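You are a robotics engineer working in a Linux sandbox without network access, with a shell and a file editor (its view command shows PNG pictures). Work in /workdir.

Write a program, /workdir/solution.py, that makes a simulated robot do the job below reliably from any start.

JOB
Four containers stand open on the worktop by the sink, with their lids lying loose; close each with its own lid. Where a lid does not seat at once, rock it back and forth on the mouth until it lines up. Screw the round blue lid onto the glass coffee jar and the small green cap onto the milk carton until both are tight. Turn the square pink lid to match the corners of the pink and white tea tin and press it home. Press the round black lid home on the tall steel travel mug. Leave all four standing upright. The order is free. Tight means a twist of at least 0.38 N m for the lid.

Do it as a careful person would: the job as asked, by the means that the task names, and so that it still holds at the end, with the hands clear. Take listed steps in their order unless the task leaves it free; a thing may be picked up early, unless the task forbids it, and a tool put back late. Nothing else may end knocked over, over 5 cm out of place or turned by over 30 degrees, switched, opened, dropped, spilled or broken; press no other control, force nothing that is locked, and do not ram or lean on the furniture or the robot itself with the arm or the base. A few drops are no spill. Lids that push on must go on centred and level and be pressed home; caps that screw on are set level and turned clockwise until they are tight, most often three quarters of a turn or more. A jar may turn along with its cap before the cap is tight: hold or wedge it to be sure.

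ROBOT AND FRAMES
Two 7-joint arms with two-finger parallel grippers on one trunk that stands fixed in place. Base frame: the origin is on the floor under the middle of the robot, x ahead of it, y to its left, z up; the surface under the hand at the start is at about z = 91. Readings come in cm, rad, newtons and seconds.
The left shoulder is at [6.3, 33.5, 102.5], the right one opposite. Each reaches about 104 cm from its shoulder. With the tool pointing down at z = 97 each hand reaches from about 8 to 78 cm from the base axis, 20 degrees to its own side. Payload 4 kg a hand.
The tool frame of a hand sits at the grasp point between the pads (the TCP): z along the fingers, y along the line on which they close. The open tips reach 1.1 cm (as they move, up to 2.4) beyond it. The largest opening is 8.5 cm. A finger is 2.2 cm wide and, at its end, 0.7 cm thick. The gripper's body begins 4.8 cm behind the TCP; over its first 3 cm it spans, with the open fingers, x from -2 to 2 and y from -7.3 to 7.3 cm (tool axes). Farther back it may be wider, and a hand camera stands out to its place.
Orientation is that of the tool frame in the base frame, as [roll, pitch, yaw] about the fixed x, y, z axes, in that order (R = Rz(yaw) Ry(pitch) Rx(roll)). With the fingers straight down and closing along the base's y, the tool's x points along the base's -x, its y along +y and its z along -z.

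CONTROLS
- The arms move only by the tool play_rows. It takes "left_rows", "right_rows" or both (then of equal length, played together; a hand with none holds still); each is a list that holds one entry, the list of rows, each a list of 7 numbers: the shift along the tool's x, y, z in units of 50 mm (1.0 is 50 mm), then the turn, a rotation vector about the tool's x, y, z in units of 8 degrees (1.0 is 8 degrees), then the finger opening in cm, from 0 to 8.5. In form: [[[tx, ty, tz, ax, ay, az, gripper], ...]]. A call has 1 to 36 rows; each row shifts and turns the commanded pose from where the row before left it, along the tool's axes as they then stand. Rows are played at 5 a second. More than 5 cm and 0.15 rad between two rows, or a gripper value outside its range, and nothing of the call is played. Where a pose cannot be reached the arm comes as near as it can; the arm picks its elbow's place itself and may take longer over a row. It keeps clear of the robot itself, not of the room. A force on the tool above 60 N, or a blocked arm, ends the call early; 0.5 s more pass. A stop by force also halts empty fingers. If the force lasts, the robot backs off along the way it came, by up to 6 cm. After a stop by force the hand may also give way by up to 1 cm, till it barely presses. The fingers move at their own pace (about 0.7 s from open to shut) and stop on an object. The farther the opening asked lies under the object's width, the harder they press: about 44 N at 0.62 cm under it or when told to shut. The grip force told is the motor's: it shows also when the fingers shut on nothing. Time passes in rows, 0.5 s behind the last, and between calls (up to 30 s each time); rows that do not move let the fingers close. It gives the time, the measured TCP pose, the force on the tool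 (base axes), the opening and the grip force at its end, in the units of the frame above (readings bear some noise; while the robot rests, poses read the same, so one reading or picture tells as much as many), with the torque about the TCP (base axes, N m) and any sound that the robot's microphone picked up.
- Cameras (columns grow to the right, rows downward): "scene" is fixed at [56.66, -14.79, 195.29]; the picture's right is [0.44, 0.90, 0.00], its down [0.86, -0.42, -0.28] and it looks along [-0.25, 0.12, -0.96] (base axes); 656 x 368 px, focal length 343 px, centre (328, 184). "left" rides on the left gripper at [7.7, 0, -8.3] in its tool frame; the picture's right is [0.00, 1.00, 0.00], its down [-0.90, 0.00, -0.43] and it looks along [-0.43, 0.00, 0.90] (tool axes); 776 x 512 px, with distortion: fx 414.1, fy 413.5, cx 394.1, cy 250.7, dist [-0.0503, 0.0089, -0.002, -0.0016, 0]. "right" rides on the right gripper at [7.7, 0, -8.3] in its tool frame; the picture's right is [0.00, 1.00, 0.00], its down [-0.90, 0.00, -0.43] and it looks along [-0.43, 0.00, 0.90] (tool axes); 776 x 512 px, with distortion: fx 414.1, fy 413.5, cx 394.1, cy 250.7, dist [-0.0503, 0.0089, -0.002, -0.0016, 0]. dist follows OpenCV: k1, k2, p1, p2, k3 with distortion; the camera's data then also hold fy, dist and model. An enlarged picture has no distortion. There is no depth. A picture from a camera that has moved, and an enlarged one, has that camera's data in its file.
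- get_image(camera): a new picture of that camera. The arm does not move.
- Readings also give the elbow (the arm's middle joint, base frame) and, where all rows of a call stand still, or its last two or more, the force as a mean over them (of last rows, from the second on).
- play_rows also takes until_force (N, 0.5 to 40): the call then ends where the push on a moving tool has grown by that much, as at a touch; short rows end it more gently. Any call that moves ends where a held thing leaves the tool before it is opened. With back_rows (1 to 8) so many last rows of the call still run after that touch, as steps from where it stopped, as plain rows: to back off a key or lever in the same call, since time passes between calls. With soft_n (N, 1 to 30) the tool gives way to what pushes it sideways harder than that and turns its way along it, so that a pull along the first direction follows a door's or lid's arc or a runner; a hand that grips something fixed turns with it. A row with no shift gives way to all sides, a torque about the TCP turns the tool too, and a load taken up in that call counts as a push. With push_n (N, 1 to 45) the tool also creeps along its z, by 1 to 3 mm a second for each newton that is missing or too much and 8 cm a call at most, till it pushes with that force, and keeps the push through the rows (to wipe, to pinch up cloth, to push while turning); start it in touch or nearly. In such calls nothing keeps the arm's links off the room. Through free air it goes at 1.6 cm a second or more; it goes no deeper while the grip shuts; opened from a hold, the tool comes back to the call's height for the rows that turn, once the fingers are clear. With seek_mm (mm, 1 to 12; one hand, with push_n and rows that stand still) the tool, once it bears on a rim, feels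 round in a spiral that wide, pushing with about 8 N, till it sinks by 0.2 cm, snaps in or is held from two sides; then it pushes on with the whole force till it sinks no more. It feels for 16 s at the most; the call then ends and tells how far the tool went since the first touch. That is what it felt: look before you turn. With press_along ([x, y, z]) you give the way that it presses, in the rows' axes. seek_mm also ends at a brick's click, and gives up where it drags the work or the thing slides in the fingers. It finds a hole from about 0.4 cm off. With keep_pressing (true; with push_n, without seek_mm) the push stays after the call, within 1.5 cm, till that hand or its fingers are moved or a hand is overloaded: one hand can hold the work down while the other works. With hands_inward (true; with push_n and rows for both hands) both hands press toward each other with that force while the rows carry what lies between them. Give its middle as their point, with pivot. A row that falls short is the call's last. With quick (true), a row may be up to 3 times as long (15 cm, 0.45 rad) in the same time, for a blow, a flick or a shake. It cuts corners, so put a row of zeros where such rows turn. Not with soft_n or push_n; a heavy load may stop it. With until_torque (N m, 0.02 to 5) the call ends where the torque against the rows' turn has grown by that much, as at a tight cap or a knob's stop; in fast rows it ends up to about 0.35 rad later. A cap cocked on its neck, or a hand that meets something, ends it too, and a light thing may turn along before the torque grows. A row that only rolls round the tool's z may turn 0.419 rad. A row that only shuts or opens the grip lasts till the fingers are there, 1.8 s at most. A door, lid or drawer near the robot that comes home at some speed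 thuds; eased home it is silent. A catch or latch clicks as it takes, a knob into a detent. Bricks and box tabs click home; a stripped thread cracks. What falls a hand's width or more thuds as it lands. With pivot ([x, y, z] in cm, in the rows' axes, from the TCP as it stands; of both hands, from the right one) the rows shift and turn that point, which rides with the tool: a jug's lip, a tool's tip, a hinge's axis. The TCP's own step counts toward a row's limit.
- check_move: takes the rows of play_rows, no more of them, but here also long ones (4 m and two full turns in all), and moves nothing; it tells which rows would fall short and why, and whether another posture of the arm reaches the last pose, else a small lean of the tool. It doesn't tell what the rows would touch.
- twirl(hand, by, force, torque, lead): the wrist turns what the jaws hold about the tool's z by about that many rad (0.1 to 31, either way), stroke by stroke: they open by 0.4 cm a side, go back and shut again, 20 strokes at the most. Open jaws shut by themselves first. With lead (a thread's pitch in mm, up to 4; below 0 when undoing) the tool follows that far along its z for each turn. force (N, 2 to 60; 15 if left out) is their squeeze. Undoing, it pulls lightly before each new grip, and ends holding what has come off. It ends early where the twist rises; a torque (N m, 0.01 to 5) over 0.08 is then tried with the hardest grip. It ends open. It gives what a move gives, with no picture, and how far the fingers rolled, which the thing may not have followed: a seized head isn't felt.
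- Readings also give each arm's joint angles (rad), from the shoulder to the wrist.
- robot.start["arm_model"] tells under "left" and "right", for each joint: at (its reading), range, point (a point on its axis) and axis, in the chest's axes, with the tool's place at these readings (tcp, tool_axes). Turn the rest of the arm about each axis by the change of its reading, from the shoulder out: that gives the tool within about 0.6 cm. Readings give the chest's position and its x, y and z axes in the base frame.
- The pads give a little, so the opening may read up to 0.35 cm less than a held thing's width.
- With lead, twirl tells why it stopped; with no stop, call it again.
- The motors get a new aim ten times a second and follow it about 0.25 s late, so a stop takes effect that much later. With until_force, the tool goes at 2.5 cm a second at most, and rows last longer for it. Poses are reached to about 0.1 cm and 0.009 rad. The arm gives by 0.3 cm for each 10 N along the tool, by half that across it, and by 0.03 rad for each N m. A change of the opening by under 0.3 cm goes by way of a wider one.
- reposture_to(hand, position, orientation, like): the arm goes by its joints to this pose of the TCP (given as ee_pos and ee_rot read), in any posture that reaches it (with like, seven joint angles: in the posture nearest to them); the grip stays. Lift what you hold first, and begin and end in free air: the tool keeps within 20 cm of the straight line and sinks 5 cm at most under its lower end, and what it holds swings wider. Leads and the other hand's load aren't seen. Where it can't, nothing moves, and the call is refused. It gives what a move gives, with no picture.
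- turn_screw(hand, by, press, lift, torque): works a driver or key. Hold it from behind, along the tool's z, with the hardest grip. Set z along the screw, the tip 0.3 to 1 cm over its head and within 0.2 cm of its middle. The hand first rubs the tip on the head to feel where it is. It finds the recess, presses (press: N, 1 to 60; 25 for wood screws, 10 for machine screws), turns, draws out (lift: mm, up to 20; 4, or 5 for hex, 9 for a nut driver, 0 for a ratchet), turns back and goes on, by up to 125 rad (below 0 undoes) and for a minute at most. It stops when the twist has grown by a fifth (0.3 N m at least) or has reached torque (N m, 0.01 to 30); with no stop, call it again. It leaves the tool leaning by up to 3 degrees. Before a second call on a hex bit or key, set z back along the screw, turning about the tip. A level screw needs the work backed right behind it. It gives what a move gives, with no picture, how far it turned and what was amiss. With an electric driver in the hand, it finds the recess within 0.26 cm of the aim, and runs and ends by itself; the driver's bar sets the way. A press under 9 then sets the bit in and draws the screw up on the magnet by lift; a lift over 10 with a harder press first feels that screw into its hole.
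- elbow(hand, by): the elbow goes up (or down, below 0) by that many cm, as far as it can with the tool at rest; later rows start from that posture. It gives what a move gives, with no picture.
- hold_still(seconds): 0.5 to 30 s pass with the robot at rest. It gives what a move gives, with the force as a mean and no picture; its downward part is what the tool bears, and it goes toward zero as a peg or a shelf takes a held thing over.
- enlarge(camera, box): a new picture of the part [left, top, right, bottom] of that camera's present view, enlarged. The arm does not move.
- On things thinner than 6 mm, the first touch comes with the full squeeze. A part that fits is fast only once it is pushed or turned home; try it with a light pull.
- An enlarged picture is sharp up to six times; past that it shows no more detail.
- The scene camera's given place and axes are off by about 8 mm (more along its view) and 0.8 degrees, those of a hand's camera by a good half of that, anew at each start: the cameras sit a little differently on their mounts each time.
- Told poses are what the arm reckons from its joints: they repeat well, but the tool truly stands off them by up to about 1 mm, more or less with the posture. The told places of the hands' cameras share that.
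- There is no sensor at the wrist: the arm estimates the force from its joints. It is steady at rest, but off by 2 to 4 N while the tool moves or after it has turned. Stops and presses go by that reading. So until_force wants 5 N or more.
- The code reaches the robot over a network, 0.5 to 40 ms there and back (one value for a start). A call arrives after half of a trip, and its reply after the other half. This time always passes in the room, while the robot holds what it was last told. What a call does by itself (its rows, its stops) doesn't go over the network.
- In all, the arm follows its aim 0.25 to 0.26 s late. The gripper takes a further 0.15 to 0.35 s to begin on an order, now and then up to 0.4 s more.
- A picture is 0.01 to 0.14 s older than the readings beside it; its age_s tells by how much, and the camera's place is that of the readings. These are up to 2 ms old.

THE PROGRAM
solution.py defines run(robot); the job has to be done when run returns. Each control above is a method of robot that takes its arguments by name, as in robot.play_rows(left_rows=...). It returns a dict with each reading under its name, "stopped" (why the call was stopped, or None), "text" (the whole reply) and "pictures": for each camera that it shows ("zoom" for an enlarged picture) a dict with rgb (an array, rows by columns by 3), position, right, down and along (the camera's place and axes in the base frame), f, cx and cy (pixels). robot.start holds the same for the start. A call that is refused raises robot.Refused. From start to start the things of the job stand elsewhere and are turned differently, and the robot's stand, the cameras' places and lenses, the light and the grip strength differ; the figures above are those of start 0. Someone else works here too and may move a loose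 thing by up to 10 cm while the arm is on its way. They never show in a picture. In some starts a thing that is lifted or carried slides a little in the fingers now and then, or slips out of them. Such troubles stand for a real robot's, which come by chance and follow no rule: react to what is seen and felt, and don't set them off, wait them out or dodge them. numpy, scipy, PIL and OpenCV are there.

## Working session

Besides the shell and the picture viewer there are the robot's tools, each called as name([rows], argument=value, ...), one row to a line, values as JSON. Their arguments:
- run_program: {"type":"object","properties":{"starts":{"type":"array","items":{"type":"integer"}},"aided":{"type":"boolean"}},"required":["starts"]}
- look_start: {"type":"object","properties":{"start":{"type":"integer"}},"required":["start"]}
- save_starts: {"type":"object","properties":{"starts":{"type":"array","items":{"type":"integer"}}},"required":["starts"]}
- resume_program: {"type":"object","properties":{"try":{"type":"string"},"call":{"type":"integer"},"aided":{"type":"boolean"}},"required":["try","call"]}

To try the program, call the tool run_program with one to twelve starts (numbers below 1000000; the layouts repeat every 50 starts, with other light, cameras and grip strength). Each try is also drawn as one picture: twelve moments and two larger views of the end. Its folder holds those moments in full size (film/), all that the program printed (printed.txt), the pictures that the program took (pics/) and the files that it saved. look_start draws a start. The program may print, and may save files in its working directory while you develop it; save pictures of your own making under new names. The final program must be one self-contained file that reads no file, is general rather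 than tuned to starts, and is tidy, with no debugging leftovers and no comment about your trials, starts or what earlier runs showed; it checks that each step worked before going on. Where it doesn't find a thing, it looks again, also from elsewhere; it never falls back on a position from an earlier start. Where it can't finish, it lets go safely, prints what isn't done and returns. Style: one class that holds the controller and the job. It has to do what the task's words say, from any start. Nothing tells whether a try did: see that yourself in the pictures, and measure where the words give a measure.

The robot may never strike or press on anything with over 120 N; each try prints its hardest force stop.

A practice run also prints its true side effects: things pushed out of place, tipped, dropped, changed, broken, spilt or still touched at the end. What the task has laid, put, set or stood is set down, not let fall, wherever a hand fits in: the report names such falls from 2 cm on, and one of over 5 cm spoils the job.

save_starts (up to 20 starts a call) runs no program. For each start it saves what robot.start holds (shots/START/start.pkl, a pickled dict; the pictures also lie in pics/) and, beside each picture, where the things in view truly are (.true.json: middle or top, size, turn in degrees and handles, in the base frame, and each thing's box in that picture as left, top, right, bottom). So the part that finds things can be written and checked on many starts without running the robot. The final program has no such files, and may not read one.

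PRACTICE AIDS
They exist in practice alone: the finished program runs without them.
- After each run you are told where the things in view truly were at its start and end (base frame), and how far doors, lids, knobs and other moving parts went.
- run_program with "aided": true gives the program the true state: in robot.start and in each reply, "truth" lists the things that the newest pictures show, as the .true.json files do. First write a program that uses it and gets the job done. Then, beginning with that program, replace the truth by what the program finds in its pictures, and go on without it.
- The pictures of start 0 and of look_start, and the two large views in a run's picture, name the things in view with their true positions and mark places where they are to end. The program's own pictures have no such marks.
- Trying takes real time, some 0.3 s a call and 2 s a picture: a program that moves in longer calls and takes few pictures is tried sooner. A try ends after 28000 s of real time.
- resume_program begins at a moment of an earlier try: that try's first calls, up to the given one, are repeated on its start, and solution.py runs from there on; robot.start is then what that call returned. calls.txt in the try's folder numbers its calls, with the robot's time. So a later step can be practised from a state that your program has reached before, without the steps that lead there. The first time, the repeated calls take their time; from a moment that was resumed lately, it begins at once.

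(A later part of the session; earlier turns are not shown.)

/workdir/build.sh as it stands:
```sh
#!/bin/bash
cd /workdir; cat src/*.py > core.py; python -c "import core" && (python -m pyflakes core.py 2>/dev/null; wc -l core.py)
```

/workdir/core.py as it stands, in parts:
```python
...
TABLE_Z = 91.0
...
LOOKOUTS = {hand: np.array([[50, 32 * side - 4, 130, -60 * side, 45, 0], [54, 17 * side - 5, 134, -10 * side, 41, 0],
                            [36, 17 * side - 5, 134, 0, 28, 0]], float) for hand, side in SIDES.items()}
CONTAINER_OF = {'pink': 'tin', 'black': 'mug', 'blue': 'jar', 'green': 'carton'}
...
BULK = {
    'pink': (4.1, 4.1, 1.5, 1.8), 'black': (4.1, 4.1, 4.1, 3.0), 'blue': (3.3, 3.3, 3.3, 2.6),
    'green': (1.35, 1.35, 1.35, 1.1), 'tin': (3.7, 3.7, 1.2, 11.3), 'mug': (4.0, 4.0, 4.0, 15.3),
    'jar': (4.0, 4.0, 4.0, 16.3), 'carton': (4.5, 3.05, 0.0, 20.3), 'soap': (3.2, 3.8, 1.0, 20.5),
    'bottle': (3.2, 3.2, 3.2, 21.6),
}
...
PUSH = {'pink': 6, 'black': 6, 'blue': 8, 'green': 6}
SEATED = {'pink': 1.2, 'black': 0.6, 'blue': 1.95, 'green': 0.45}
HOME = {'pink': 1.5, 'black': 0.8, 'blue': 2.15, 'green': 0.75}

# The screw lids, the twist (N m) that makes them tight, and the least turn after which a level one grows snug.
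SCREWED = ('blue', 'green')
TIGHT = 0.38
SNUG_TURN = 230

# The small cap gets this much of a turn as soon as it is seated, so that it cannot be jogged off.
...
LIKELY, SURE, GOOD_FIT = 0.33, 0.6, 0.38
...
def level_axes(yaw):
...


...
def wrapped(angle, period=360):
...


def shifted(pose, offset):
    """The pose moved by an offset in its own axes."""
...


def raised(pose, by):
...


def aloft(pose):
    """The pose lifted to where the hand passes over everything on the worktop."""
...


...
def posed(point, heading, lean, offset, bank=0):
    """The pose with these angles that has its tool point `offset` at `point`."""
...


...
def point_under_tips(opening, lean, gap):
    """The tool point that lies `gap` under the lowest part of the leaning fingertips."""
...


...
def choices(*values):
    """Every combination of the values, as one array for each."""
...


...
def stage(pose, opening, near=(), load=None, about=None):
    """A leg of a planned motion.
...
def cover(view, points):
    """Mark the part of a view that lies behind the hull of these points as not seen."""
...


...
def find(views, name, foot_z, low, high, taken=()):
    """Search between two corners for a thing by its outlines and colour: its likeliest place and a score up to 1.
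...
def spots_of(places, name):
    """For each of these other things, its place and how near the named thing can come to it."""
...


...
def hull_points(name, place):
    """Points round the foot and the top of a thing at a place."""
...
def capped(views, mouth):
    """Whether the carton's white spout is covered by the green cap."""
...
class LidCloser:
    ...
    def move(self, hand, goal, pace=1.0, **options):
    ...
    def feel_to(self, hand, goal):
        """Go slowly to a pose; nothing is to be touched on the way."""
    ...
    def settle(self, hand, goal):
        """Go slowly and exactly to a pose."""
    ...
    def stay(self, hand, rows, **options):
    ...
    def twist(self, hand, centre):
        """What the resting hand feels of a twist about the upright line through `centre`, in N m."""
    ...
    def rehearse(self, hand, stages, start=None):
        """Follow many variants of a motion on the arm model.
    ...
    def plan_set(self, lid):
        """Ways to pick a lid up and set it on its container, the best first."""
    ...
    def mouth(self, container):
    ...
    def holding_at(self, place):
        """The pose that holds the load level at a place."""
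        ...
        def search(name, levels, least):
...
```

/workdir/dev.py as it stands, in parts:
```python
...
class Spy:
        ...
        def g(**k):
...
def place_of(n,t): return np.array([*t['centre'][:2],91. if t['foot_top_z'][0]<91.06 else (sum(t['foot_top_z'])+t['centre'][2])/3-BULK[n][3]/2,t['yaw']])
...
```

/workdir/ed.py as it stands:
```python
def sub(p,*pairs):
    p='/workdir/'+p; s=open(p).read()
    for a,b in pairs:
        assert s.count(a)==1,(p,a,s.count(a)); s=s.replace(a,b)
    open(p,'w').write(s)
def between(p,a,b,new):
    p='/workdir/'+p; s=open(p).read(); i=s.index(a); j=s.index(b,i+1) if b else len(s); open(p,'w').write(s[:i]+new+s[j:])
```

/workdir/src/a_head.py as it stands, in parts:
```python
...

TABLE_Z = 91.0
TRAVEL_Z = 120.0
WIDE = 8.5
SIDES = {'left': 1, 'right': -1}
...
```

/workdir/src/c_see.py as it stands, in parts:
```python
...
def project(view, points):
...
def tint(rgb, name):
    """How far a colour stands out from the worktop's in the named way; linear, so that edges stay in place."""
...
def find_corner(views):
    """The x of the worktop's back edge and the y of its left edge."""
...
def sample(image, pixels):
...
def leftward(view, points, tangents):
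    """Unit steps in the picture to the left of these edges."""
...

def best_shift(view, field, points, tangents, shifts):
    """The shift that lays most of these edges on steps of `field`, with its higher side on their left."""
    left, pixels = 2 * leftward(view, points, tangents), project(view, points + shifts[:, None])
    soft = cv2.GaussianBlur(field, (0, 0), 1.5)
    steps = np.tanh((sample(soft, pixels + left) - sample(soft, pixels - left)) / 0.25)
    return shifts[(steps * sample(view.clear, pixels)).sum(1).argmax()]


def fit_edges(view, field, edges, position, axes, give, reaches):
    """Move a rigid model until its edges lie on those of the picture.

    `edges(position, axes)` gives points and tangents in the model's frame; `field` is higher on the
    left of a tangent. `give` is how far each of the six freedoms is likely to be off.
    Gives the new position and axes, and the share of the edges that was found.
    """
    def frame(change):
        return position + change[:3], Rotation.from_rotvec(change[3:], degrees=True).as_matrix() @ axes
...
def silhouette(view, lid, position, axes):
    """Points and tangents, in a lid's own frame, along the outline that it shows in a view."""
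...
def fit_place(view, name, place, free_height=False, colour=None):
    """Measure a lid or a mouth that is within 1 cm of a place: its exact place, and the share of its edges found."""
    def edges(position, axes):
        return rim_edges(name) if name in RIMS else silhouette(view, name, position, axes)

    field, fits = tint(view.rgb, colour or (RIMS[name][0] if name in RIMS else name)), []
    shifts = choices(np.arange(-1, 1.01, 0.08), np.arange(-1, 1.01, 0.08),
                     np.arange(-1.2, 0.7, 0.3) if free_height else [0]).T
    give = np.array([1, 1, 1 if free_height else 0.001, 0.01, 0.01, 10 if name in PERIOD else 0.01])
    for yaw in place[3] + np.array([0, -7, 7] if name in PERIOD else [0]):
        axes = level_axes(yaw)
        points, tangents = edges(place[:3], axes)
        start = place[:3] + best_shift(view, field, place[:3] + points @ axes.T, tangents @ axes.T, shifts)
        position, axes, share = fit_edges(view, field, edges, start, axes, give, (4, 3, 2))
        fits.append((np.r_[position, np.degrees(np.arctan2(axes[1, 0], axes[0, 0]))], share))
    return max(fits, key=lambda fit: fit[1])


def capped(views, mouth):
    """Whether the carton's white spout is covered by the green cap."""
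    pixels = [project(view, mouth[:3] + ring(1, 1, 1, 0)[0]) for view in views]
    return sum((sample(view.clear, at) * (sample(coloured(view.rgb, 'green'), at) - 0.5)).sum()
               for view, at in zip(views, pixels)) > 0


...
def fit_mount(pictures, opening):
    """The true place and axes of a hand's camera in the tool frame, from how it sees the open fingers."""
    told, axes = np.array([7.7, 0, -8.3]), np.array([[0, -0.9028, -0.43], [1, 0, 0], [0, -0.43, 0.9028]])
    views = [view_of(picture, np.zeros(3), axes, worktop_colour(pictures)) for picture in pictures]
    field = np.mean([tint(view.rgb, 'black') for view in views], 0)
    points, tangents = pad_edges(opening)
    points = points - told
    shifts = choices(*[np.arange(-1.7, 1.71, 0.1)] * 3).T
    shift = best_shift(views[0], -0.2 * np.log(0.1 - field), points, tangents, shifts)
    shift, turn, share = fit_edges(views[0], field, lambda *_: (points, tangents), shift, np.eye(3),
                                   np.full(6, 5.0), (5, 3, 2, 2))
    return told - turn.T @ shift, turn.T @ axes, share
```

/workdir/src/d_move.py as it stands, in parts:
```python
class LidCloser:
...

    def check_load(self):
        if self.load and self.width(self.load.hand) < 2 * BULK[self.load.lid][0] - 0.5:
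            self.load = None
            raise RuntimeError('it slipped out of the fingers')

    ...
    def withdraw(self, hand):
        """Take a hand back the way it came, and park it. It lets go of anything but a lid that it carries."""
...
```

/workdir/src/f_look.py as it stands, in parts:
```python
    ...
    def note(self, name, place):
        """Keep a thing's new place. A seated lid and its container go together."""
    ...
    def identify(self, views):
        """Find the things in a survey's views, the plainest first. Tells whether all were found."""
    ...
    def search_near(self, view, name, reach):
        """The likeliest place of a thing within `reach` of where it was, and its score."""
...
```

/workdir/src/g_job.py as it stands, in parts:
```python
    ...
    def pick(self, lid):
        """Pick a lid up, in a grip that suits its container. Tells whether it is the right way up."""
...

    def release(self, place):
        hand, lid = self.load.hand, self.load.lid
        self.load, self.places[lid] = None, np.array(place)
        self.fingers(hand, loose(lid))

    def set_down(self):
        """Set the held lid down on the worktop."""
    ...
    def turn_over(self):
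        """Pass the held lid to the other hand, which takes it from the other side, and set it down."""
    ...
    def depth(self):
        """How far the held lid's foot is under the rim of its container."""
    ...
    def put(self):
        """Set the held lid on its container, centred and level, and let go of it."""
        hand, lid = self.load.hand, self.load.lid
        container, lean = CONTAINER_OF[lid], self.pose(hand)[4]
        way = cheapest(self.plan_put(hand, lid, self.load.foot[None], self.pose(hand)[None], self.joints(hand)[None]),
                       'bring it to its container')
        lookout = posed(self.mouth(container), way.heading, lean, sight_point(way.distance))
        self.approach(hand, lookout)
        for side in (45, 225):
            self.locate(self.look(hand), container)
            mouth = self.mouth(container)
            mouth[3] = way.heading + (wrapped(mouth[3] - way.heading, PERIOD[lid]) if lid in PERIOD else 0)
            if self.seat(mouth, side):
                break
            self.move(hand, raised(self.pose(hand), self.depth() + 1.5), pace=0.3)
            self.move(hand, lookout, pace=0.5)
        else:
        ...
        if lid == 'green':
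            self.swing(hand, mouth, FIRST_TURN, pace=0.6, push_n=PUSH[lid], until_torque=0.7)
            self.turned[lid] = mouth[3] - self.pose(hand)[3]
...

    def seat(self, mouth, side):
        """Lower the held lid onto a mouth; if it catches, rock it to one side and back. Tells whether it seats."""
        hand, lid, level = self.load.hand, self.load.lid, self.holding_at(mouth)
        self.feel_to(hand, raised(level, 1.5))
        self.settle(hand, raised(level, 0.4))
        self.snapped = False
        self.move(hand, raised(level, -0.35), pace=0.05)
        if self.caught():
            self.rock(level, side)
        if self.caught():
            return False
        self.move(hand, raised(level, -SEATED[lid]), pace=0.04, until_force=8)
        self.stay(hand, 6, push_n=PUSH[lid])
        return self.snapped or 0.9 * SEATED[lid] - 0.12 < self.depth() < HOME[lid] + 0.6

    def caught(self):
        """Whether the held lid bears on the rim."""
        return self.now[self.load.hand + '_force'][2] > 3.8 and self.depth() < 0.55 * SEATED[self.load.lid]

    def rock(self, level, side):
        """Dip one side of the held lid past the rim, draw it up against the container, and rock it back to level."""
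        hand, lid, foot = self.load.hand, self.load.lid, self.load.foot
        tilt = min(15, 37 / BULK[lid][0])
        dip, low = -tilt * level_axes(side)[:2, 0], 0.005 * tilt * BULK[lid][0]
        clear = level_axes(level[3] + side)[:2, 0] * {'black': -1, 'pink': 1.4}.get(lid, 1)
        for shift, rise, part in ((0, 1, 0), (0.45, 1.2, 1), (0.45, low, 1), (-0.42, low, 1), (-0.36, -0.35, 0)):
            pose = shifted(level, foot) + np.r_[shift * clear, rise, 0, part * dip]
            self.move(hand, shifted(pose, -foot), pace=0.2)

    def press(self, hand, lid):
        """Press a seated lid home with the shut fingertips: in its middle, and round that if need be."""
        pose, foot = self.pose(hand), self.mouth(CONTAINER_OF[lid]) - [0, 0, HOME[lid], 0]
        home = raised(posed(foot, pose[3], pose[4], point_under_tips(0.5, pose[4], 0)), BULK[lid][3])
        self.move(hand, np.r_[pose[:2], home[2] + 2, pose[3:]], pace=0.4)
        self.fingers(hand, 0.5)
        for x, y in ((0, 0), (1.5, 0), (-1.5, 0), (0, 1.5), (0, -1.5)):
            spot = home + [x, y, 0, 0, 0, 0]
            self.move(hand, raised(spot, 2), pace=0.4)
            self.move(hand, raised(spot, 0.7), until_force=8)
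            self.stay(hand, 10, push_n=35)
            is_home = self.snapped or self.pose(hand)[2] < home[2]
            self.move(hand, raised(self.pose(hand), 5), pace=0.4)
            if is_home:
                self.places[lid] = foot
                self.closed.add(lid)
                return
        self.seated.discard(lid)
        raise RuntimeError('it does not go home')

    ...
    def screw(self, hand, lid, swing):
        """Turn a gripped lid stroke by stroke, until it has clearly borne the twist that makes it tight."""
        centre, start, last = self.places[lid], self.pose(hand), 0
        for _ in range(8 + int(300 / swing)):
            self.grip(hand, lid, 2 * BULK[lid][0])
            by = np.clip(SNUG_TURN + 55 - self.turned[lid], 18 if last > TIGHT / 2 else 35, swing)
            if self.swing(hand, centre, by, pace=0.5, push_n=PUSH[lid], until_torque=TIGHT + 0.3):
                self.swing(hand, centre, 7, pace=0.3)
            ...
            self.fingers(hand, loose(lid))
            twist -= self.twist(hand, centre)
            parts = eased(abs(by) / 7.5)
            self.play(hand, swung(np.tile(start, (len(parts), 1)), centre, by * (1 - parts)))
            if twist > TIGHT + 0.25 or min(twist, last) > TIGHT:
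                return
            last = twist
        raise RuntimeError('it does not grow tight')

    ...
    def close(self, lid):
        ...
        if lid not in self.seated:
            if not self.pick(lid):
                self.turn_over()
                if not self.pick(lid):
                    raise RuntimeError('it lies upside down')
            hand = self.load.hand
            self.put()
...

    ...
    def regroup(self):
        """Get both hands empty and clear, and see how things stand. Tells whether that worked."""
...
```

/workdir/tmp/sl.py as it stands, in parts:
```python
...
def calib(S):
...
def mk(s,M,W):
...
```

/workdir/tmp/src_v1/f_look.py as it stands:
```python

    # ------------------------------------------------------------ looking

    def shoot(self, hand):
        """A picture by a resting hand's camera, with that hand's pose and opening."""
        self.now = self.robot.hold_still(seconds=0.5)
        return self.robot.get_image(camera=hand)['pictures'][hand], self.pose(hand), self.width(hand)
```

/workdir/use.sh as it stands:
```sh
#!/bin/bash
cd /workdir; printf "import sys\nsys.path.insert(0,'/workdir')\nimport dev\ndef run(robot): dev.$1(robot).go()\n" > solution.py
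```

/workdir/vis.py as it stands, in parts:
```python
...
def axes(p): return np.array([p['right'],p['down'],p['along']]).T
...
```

View /workdir/runs/021_start101/film.png

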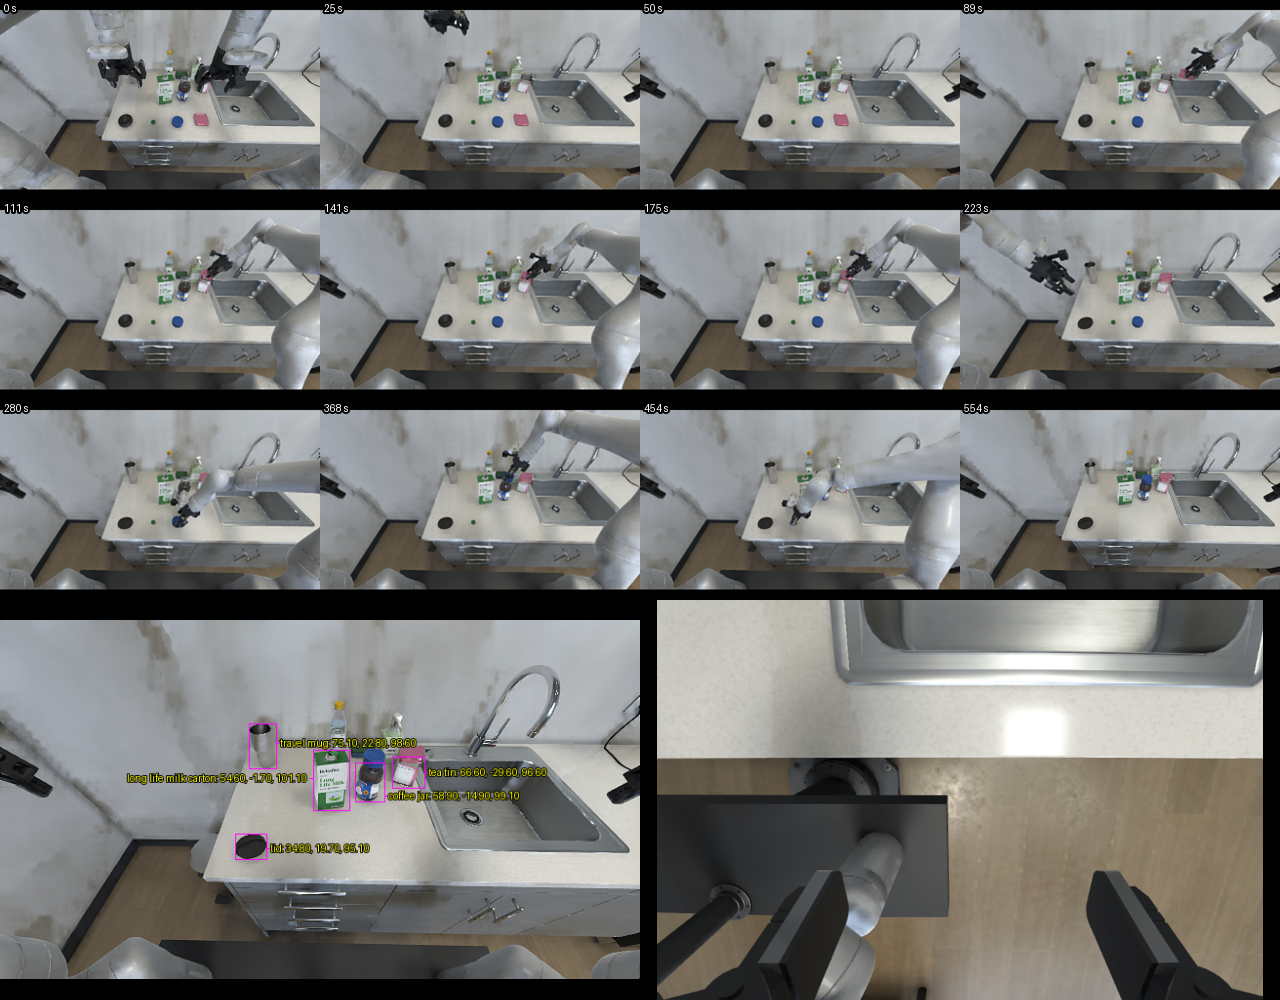

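```bash
cd /workdir
python - <<'E'
from ed import sub,between
between('src/g_job.py','    def seat(self, mouth, side):','    def press(self','''    def seat(self, mouth, side):
        """Lower the held lid onto a mouth; if it catches, rock it to one side and back. Tells whether it seats."""
        hand = self.load.hand
        self.feel_to(hand, raised(self.holding_at(mouth), 1.5))
        self.settle(hand, raised(self.holding_at(mouth), 0.4))
        self.snapped = False
        if self.sink(mouth):
            return True
        self.move(hand, raised(self.pose(hand), 0.6), pace=0.1)
        if self.now[hand + '_force'][2] < -5:
            # The container comes up with the lid, so the lid is on after all.
            self.sink(mouth)
            return True
        self.rock(mouth, side)
        return self.sink(mouth)

    def sink(self, mouth):
        """Lower the held lid as far as a light push takes it. Tells whether that is all the way in."""
        hand, lid = self.load.hand, self.load.lid
        self.move(hand, raised(self.holding_at(mouth), -SEATED[lid]), pace=0.04, until_force=6)
        self.stay(hand, 8, push_n=PUSH[lid])
        return self.snapped or 0.9 * SEATED[lid] - 0.12 < self.depth() < HOME[lid] + 0.6

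    def rock(self, mouth, side):
        """Rock the held lid on a mouth until it lines up.

        Laid across the rim, it comes level in the fingers and shows how far it has slid in them. Then one side
        dips past the rim and is drawn up against the container, and the lid is rocked back to level.
        """
        load, across = self.load, mouth + np.r_[0.65 * level_axes(mouth[3])[:, 1], 0]
        self.move(load.hand, raised(self.pose(load.hand), SEATED[load.lid] + 0.8), pace=0.2)
        self.move(load.hand, raised(self.holding_at(across), -self.depth()), pace=0.2)
        if self.sink(across):
            mouth[:2] = across[:2]
            return
        load.foot = load.foot + load.axes[:, 2] * min(self.depth(), 0.2)
        tilt = min(15, 37 / BULK[load.lid][0])
        dip, low = -tilt * level_axes(side)[:2, 0], 0.005 * tilt * BULK[load.lid][0]
        clear = level_axes(mouth[3] + side)[:2, 0] * {'black': -1, 'pink': 1.4}.get(load.lid, 1)
        self.move(load.hand, raised(self.pose(load.hand), 1), pace=0.2)
        for shift, rise, part in ((0.45, 1.2, 1), (0.45, low, 1), (-0.42, low, 1), (-0.36, -0.35, 0)):
            pose = shifted(self.holding_at(mouth), load.foot) + np.r_[shift * clear, rise, 0, part * dip]
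            self.move(load.hand, shifted(pose, -load.foot), pace=0.2)

''')
sub('src/g_job.py',('self.depth() + 1.5), pace=0.3)','SEATED[lid] + 1.5), pace=0.3)'),
('''        centre, start, last = self.places[lid], self.pose(hand), 0
        for _ in range(8 + int(300 / swing)):''','''        centre, start, twists = self.places[lid], self.pose(hand), [0, 0]
        for _ in range(8 + int(300 / swing)):'''),
('18 if last > TIGHT / 2 else 35','20 if twists[-1] > TIGHT[lid] / 2 else 35'),
('until_torque=TIGHT + 0.3','until_torque=FIRM + 0.05'),
('''            twist -= self.twist(hand, centre)
''','''            twists.append(twist - self.twist(hand, centre))
'''),
('''            if twist > TIGHT + 0.25 or min(twist, last) > TIGHT:
                return
            last = twist
''','''            if twists[-1] > FIRM or min(np.mean(twists[-3:]), 2 * min(twists[-3:])) > TIGHT[lid]:
                return
'''),('until_torque=0.7','until_torque=FIRM'),
('''            if not self.pick(lid):
                self.turn_over()
                if not self.pick(lid):
                    raise RuntimeError('it lies upside down')
''','''            self.fetch(lid)
'''),
('''    def release(self, place):''','''    def fetch(self, lid):
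        """Get a lid into a hand, level and the right way up."""
        for _ in range(3):
            flat = self.places[lid][2] < TABLE_Z + 0.5
            upright = self.pick(lid)
            if not flat:
                self.set_down()
            elif not upright:
                self.turn_over()
            else:
                return
        raise RuntimeError('it does not come to lie the right way up')

    def release(self, place):'''),
('''            if is_home:
                self.places[lid] = foot
                self.closed.add(lid)
                return
''','''            if self.snapped or proud < 0:
                self.places[lid] = foot
                self.closed.add(lid)
                return
            if proud > 0.35:
                break
'''),('is_home = self.snapped or self.pose(hand)[2] < home[2]','proud = self.pose(hand)[2] - home[2]'))
sub('src/a_head.py',('''# The screw lids, the twist (N m) that makes them tight, and the least turn after which a level one grows snug.
SCREWED = ('blue', 'green')
TIGHT = 0.38
SNUG_TURN = 230
''','''# The twist (N m) that a screw lid has to bear stroke after stroke to count as tight; on the small cap the fingers
# slip not far above it. A single stroke will do if it is firm.
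TIGHT = {'blue': 0.45, 'green': 0.22}
FIRM = 0.63

# The least turn after which a level screw lid grows snug.
SNUG_TURN = 230
'''))
import re
for f in ('src/d_move.py','src/g_job.py'):
    s=open(f).read().replace('SCREWED','TIGHT'); open(f,'w').write(s)
E
./build.sh; grep -h "close/press [lr]" runs/01[68]*/log.txt | awk '{print $4,$5,$6,$7,$8,$9,$10,$11}' | tr -d '[]' | head -0; cat tmp/held.py | head -40; python - <<'E'
import re,glob,sys
sys.path.insert(0,'/workdir')
from core import *
for f in sorted(glob.glob('/workdir/runs/01[68]*/log.txt')):
    o=[]
    for l in open(f):
        m=re.search(r'close/press [lr] \[([^]]*)\]',l)
        if m:
            p=np.array(m[1].split(),float); lid='pink' if p[2]<109 else 'black'
            home=raised(posed([0,0,91+BULK[CONTAINER_OF[lid]][3]-HOME[lid]],p[3],p[4]-1,point_under_tips(.5,p[4]-1,0)),BULK[lid][3]); o.append(f"{lid[0]}{p[2]-home[2]:.2f}{'s' if 'snap' in l else ''}")
    print(f[14:26],*o)
E
```

```text
1402 core.py
import sys; sys.path.insert(0,'/workdir/tmp')
from sl import *
def collect(pats):
    out=[]
    for d in sorted(sum([glob.glob('runs/'+a+'*') for a in pats.split(',')],[])):
        S=load(d); M,W=calib(S)
        for s in S:
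            L=s['load']
            if not L or 'survey' in s['tag']: continue
            pic,p,w=s['shot']; A=tool_axes(p); l=L['lid']; t=s['T'][l]
            if l not in s['fresh'] or t['tilt']>20: continue
            out.append(dict(d=d[-3:],n=s['n'],tag=s['tag'],lid=l,pic=pic,m=M[s['cam']],W=W[s['cam']],w=w,p=p,axes=L['axes'],true=(place_of(l,t)[:3]-p[:3])@A,tilt=t['tilt']))
    return out
def tv(c):
    u=view_of(c['pic'],c['m'][0],c['m'][1],c['W'])

    return u
def draw(v,Ps,txt,R=1.3,S=300):
    px=project(v,Ps[0]); c=px.mean(0); r=abs(px-c).max()*R; k=S/2/r
    im=cv2.warpAffine(bgr(v),np.array([[k,0,S/2-k*c[0]],[0,k,S/2-k*c[1]]]),(S,S),flags=cv2.INTER_CUBIC)
    for P,col in zip(Ps,[(0,255,255),(0,0,255)]):
        for q in (project(v,P)[::3]-c)*k+S/2: cv2.circle(im,tuple(np.round(q*8).astype(int)),6,col,-1,cv2.LINE_AA,3)
    cv2.putText(im,txt,(2,12),0,.42,(0,0,255),1); return im
if __name__=='__main__':
    C=collect(sys.argv[1]); pickle.dump(C,open('tmp/held.pkl','wb')); ims=[]
    for c in C[::-1]:
        if c['lid']!='green': continue
        u=tv(c); ims.append(draw(u,[c['true']+silhouette(u,'green',c['true'],c['axes'])[0]@c['axes'].T],f"{c['d']} {c['n']} L{c['p'][4]:.0f}",S=250))
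    tile(ims[:20],5)
016_start0/l p-0.20s b0.01s
016_start53/ b0.01s
016_start56/ p-0.13s b-0.00s
016_start67/ b-0.05s
018_start0/l p-0.17s b0.01s
018_start51/ p-0.07s b0.17
018_start53/ p-0.02s b0.02s
018_start67/ p0.73 p0.49 p0.94 p1.01 p0.52 p-0.09s b-0.05s
```

```bash
cd /workdir && cat tmp/sl.py && python - <<'E'
from ed import sub,between
between('src/f_look.py','    def identify(self, views):','    def search_near(','''    def identify(self, views):
        """Find the things in a survey's views: first where they were, then farther off. Tells whether all were."""
        def search(name, least, reach=99, levels=None):
            known = self.places.get(name, np.r_[self.corner, TABLE_Z])
            reach = reach if name in self.places else 99
            low, high = np.clip([known[:2] - reach, known[:2] + reach], self.corner - WORKTOP, self.corner - 1)
            place, score = max((find(views, name, level, low, high, spots_of(found, name))
                                for level in levels or [known[2]]), key=lambda hit: hit[1])
            if score > least:
                found[name] = place
                self.note(name, place)
            return score > least

        found = {}
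        for reach, least in ((1.5, SURE), (1.5, LIKELY), (13, LIKELY)):
            for name in ('carton', 'soap', 'bottle'):
                if name not in found:
                    search(name, least, reach)
            for lid, container in (('black', 'mug'), ('pink', 'tin'), ('blue', 'jar')):
                atop = lid in self.places and self.places[lid][2] > TABLE_Z + 5
                if container not in found and atop and search(lid, SURE, reach + 1):
                    found[container] = self.places[container]
                elif container not in found and lid not in self.closed:
                    search(container, least, reach)
        self.seated &= {*found, *self.closed}
        if 'carton' in found and capped(views, self.mouth('carton')):
            found['green'] = self.places['green'] = self.mouth('carton') - [0, 0, HOME['green'], 0]
            self.seated.add('green')
        views = copy.deepcopy(views)
        for view, name in itertools.product(views, found):
            cover(view, hull_points(name, self.places[name]))
        for lid in CONTAINER_OF:
            if self.load and self.load.lid == lid:
                found[lid] = np.zeros(4)
            elif lid not in found and lid not in self.closed:
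                self.find_loose(views, lid, found)
        return len(found) == len(BULK)

''')
E
```

```text
import sys,pickle,time,glob,os
sys.path.insert(0,'/workdir')
from core import *
from dev import place_of
np.set_printoptions(precision=2,suppress=True,linewidth=200)
def load(d):
    f=open(d+'/shots.pkl','rb'); S=[]
    while 1:
        try: S.append(pickle.load(f))
        except Exception: return S
def calib(S):
    M={};W={}
    for h in SIDES:
        P=[s['shot'] for s in S if s['cam']==h][:3]
        M[h]=fit_mount([p[0] for p in P],np.mean([p[2] for p in P])); W[h]=worktop_colour([p[0] for p in P])
    return M,W
def mk(s,M,W):
    pic,p,w=s['shot']; R=tool_axes(p); m=M[s['cam']]; v=view_of(pic,p[:3]+R@m[0],R@m[1],W[s['cam']]); v.pose=p
    for b in finger_blocks(w): cover(v,p[:3]+b@R.T)
    return v
def plane(v,o,eu,ev,ur,vr,s=20,grid=1,gam=.6):
    u=np.arange(ur[0],ur[1],1/s); w=np.arange(vr[1],vr[0],-1/s)
    m=project(v,np.array(o)+u[None,:,None]*np.array(eu)+w[:,None,None]*np.array(ev)).astype(np.float32)
    im=cv2.remap(v.rgb[...,::-1].copy(),m[...,0],m[...,1],cv2.INTER_CUBIC); return (255*np.clip(im/1.3,0,1)**gam).astype(np.uint8)
def bgr(v): return np.ascontiguousarray((255*np.clip(v.rgb[...,::-1]/1.3,0,1)**.7).astype(np.uint8))
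def tile(ims,cols,name='/workdir/tmp/a.png'):
    H=max(i.shape[0] for i in ims);W=max(i.shape[1] for i in ims); rows=-(-len(ims)//cols); o=np.zeros((rows*H,cols*W,3),np.uint8)
    for k,i in enumerate(ims): o[k//cols*H:k//cols*H+i.shape[0],k%cols*W:k%cols*W+i.shape[1]]=i
    cv2.imwrite(name,o)
def small(im,f=.5): return cv2.resize(im,None,fx=f,fy=f,interpolation=cv2.INTER_AREA)
```

```bash
cd /workdir && python - <<'E'
from ed import sub,between
sub('src/a_head.py',('TABLE_Z = 91.0\n','TABLE_Z = 91.0\nWORKTOP = (63, 66)\n'))
sub('src/f_look.py',('''            if self.load and self.load.lid == lid:
                found[lid] = np.zeros(4)
            elif lid not in found and lid not in self.closed:
                self.find_loose(views, lid, found)
        return len(found) == len(BULK)
''','''            if lid not in {*found, *self.closed} and not (self.load and self.load.lid == lid):
                if not search(lid, SURE, levels=[TABLE_Z]):
                    search(lid, LIKELY, levels=list(TABLE_Z + np.arange(0, 21, 1.5)))
        return len(found) + bool(self.load) == len(BULK)
'''))
sub('src/d_move.py',('''            self.load = None
            raise''','''            self.places[self.load.lid] = self.mouth(CONTAINER_OF[self.load.lid]) - [0, 0, 0.5, 0]
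            self.load = None
            raise'''),('''    def check_load(self):
''','''    def check_load(self):
        """Make sure that a held lid is still held. A lost one is first looked for on its container."""
'''))
E
cat >> dev.py <<'E'
class Stand(Logged):
    def stand(s,lid,turn):
        w=[w for w in s.plan_set(lid) if w.lean==52][0]; h=w.hand; ps=s.plan_set; s.plan_set=lambda l:[w]; p=s.places[lid].copy(); s.pick(lid); s.plan_set=ps
        mid=s.load.foot+s.load.axes[:,2]*BULK[lid][3]/2
        hd=np.arange(-180,181,15.); g=posed(p+[0,0,BULK[lid][0],0],hd,-38,mid)
        c,_=s.rehearse(h,[stage(aloft(g),WIDE),stage(raised(g,1),WIDE)]); g=g[np.argmin(c+abs(wrapped(hd-turn,180))/20)]; print('STAND',lid,g,c.min())
        s.move(h,aloft(g)); s.move(h,raised(g,1),pace=.5); s.move(h,raised(g,-.4),pace=.04,until_force=5); s.release(p); s.move(h,shifted(s.pose(h),[0,0,-8]),pace=.3); s.withdraw(h)
    def run(s):
        for hand, side in SIDES.items():
            s.move(hand, np.array([32, 36 * side, 122, 0.55 * s.heading[hand], 0, 0])); s.withdraw(hand)
        s.regroup(); rng=np.random.default_rng(int(abs(s.places['jar'][0])*10))
        for lid in CONTAINER_OF:
            try: s.stand(lid,rng.uniform(0,180))
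            except (RuntimeError,IndexError) as e: print('Trouble',lid,e); s.regroup()
        s.regroup(); s.after()
    def after(s): pass
E
./build.sh; ./use.sh Stand
```

```text
1411 core.py
```

run_program(starts=[52,56], aided=true)

```text
start 52: the program ran to its end; ended at 399 s after 182 calls; force stops 0; side effects: none; picture: runs/022_start52/film.png
truly, at the start (base frame, cm): coffee jar middle [52.2, -19.3, 99.1], turned 179.0 degrees; tea tin middle [70.6, -18.1, 96.6], turned 104.0 degrees; long life milk carton middle [60.0, 3.4, 101.1], turned 80.0 degrees; travel mug middle [51.3, 22.2, 98.6], turned 58.0 degrees; lid middle [38.0, -14.0, 92.3], turned 90.0 degrees; lid middle [38.0, 16.0, 92.5], turned 90.0 degrees; lid middle [38.0, 0.0, 91.5], turned 90.0 degrees; lid middle [40.0, -28.0, 91.9], turned 90.0 degrees
truly, at the end (base frame, cm): coffee jar middle [52.2, -19.3, 99.1], turned 179.0 degrees; tea tin middle [70.6, -18.1, 96.6], turned 104.0 degrees; long life milk carton middle [60.0, 3.4, 101.1], turned 80.0 degrees; travel mug middle [51.3, 22.2, 98.6], turned 58.0 degrees; lid middle [40.0, -27.8, 95.1], turned 126.0 degrees
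truly, parts that move: washing-up liquid pump slides from 0 (shut) to 13 (open) mm: -0 at the start, -0 to -0 on the way, -0 at the end; tap spout turns from 0 (shut) to 60 (open) degrees: 0 at the start, 0 to 0 on the way, 0 at the end

start 56: the program ran to its end; ended at 296 s after 148 calls; force stops 0; side effects: none; picture: runs/022_start56/film.png
truly, at the start (base frame, cm): coffee jar middle [62.3, -22.3, 99.1], turned -135.0 degrees; tea tin middle [62.1, -34.3, 96.6], turned 112.0 degrees; long life milk carton middle [47.1, 1.3, 101.1], turned 150.0 degrees; travel mug middle [61.3, 8.6, 98.6], turned -151.0 degrees; lid middle [33.0, -14.0, 92.3], turned 90.0 degrees; lid middle [35.0, -28.0, 91.9], turned 90.0 degrees; lid middle [33.0, 16.0, 92.5], turned 90.0 degrees; lid middle [33.0, 0.0, 91.5], turned 90.0 degrees; washing-up liquid pump middle [71.7, -32.5, 109.4], slid to -0.0 (shut 0.0, open 1.3)
truly, at the end (base frame, cm): coffee jar middle [62.3, -22.3, 99.1], turned -135.0 degrees; tea tin middle [62.1, -34.3, 96.6], turned 112.0 degrees; long life milk carton middle [47.1, 1.3, 101.1], turned 150.0 degrees; travel mug middle [61.3, 8.6, 98.6], turned -151.0 degrees; lid middle [32.4, -32.1, 91.9], turned 59.0 degrees
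truly, parts that move: washing-up liquid pump slides from 0 (shut) to 13 (open) mm: -0 at the start, -0 to -0 on the way, -0 at the end; tap spout turns from 0 (shut) to 60 (open) degrees: 0 at the start, 0 to 0 on the way, 0 at the end; top left service counter drawer slides from 0 (shut) to 475 (open) mm: 0 at the start, 0 to 0 on the way, 0 at the end; second left service counter drawer slides from 0 (shut) to 475 (open) mm: 0 at the start, 0 to 0 on the way, 0 at the end
```

```bash
cd /workdir; for d in runs/022*; do grep -h "^STAND\|^Trouble\|^END\|Error\|NOTE search\|While" $d/log.txt | sed 's/  */ /g'; for l in pink black blue green; do grep -o "$l\[[^]]*\][^ ]*" $d/log.txt | tail -1; done; done
```

```text
STAND pink [ 39.3 -28.46 95.6 -135. -38. 0. ] 1.2482519738454505
STAND black [ 36.9 16. 95.59 -180. -38. 0. ] inf
Trouble black a pose is out of reach of the right hand
NOTE search pink [ 38.5 -29.5 92.5 42. ] err [-1.5 -1.7 1.5 6. ]
STAND blue [ 36.96 -14. 95.23 -180. -38. 0. ] inf
Trouble blue a pose is out of reach of the left hand
NOTE search pink [ 38.25 -30.25 91. 42. ] err [-1.75 -2.45 0. 6. ]
STAND green [ 37. -1.73 93.76 -120. -38. 0. ] 1.324801123772781
NOTE search pink [ 38.25 -30.25 91. 42. ] err [-1.75 -2.45 0. 6. ]
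END closed set() real 931 robot 398.6 {'pink': 91.0, 'black': 91.0, 'blue': 91.0, 'green': 90.8}
pink[40.0, -27.8, 95.1]y126t90z91.0
black[37.8, 16.1, 92.5]y105t0z91.0
blue[37.8, -11.9, 92.3]y105t0z91.0
green[37.5, 0.2, 92.3]y-30t90z90.8
STAND pink [ 34.49 -28.63 95.6 -120. -38. 0. ] 1.344379956628898
STAND black [ 32.23 15.98 95.65 -165. -38. 0. ] 0.7215844991676984
Trouble blue the right hand touched something on its way
NOTE search black [35.25 15.75 91. 0. ] err [1.85 0.15 0. 0. ]
STAND green [ 31.03 -0. 93.77 180. -38. 0. ] 1.0170333371244458
NOTE search black [35.25 15.75 91. 0. ] err [1.85 0.15 0. 0. ]
NOTE search green [33.25 0.75 92.5 0. ] err [0.25 0.05 1.5 0. ]
END closed set() real 624 robot 296.2 {'pink': 91.0, 'black': 90.2, 'blue': 91.0, 'green': 90.8}
pink[32.4, -32.1, 91.9]y59t180z91.0
black[33.4, 15.6, 95.0]y-75t90z90.2
green[33.0, 0.7, 92.3]y-90t90z90.8
```

```bash
cd /workdir && python - <<'E'
from ed import sub,between
between('src/c_see.py','def best_shift(','def fit_edges(','''def edge_scores(view, field, points, tangents, shifts):
    """For each shift, the share of these edges that it lays on steps of `field`, with the higher side on their left."""
    left, pixels = 2 * leftward(view, points, tangents), project(view, points + shifts[:, None])
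    soft = cv2.GaussianBlur(field, (0, 0), 1.5)
    steps = np.tanh((sample(soft, pixels + left) - sample(soft, pixels - left)) / 0.25)
    return (steps * sample(view.clear, pixels)).mean(1)


''')
sub('src/c_see.py',('''        start = place[:3] + best_shift(view, field, place[:3] + points @ axes.T, tangents @ axes.T, shifts)
        position, axes, share = fit_edges(view, field, edges, start, axes, give, (4, 3, 2))
''','''        shift = shifts[edge_scores(view, field, place[:3] + points @ axes.T, tangents @ axes.T, shifts).argmax()]
        position, axes, share = fit_edges(view, field, edges, place[:3] + shift, axes, give, (4, 3, 2))
'''),('shift = best_shift(views[0], -0.2 * np.log(0.1 - field), points, tangents, shifts)','shift = shifts[edge_scores(views[0], -0.2 * np.log(0.1 - field), points, tangents, shifts).argmax()]'),
('def capped(views, mouth):','''def find_on_edge(views, lid, near):
    """The middle of a lid that stands on its edge near a place, and the yaw of its axis; None if it lies flat."""
    def match(middle, axes, shifts):
        foot, scores = middle - height / 2 * axes[:, 2], np.zeros(len(shifts))
        for view, field in zip(views, fields):
            points, tangents = silhouette(view, lid, foot, axes)
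            scores += edge_scores(view, field, foot + points[::2] @ axes.T, tangents[::2] @ axes.T, shifts)
        return scores.max(), middle + shifts[scores.argmax()]

    half, _, _, height = BULK[lid]
    views = [view for view in views if sample(view.clear, project(view, near[None, :3]))[0]]
    fields = [tint(view.rgb, lid) for view in views]
    shifts = choices(*[np.arange(-half - 0.5, half + 0.5, 0.16)] * 2, [0]).T
    flat = match(near[:3] + [0, 0, height / 2], level_axes(near[3]), shifts / 4)[0]
    (score, middle), yaw = max(((match(np.r_[near[:2], TABLE_Z + half], level_axes(yaw)[:, [1, 2, 0]], shifts), yaw)
                                for yaw in range(0, 360, 7)), key=lambda hit: hit[0][0])
    print('EDGE', lid, flat, score, middle, yaw, len(views))
    return np.r_[middle, yaw] if score > flat else None


def capped(views, mouth):'''))
E
./build.sh; cat > tmp/st.py <<'E'
import sys; sys.path.insert(0,'/workdir/tmp')
from sl import *
for d in ('runs/021_start101','runs/022_start52','runs/022_start56'):
    S=load(d); M,W=calib(S); Q=[s for s in S if 'survey' in s['tag']]
    k=max(i for i,s in enumerate(Q) if s['cam']=='left' and abs(s['shot'][1]-LOOKOUTS['left'][0]).max()<2); Q=Q[k:k+6]
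    V=[mk(s,M,W) for s in Q]; c=find_corner(V); T=Q[-1]['T']; F={n:place_of(n,T[n]) for n in('tin','mug','jar','carton')}
    for v in V:
        for n in F: cover(v,hull_points(n,F[n]))
    for l in CONTAINER_OF:
        if T[l]['centre'][2]>97: continue
        R=[find(V,l,z,c-WORKTOP,c-1,spots_of(F,l)) for z in 91+np.arange(0,7,1.5)]
        print(d[-3:],l,T[l]['centre'],T[l]['tilt'],np.array([r[1] for r in R]),R[0][0]); t=time.time()
        find_on_edge(V,l,max(R,key=lambda r:r[1])[0]); print('   ',round(time.time()-t,1))
E
python tmp/st.py
```

```text
1431 core.py
101 black [34.8, 19.7, 95.1] 90 [0.67 0.59 0.5  0.48 0.44] [37. 20. 91.  0.]
EDGE black 1.1899826526641846 2.3552012480795383 [35.12 19.72 95.1 ] 21 4
    6.9
t52 pink [40.0, -27.8, 95.1] 90 [0.45 0.42 0.33 0.34 0.31] [ 38.25 -30.25  91.    42.  ]
EDGE pink 1.1191221922636032 2.6326934695243835 [ 40.05 -27.81  95.1 ] 224 4
    6.7
t52 black [37.8, 16.1, 92.5] 0 [0.97 0.76 0.6  0.46 0.48] [37.75 16.   91.    0.  ]
EDGE black 3.0564112961292267 1.8104652985930443 [38.11 13.8  95.1 ] 84 4
    6.5
t52 blue [37.8, -11.9, 92.3] 0 [1.05 0.8  0.61 0.44 0.34] [ 37.75 -11.75  91.     0.  ]
EDGE blue 3.249495208263397 1.8421199917793274 [ 38.11 -12.51  94.3 ] 315 5
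    6.1
t52 green [37.5, 0.2, 92.3] 90 [0.61 0.84 0.56 0.42 0.41] [37.25  0.25 91.    0.  ]
EDGE green 2.408810466527939 3.3301182985305786 [37.57  0.32 92.35] 56 5
    1.7
t56 pink [32.4, -32.1, 91.9] 180 [0.8  0.61 0.39 0.27 0.25] [ 32.25 -32.25  91.    60.  ]
EDGE pink 1.6200880706310272 0.7538719400763512 [ 33.25 -28.05  95.1 ] 105 3
    5.1
t56 black [33.4, 15.6, 95.0] 90 [0.62 0.56 0.55 0.51 0.51] [35.25 15.75 91.    0.  ]
EDGE black 0.887062132358551 2.279268205165863 [33.53 15.47 95.1 ] 196 3
    5.2
t56 blue [33.0, -14.0, 92.3] 0 [0.98 0.71 0.53 0.39 0.32] [ 33. -14.  91.   0.]
EDGE blue 2.542060375213623 1.5162409394979477 [ 33.36 -14.44  94.3 ] 133 4
    4.4
t56 green [33.0, 0.7, 92.3] 90 [0.57 0.63 0.54 0.44 0.41] [32.75  0.25 91.    0.  ]
EDGE green 1.183713048696518 2.0225622057914734 [32.84  0.66 92.35] 182 3
    1.0
```

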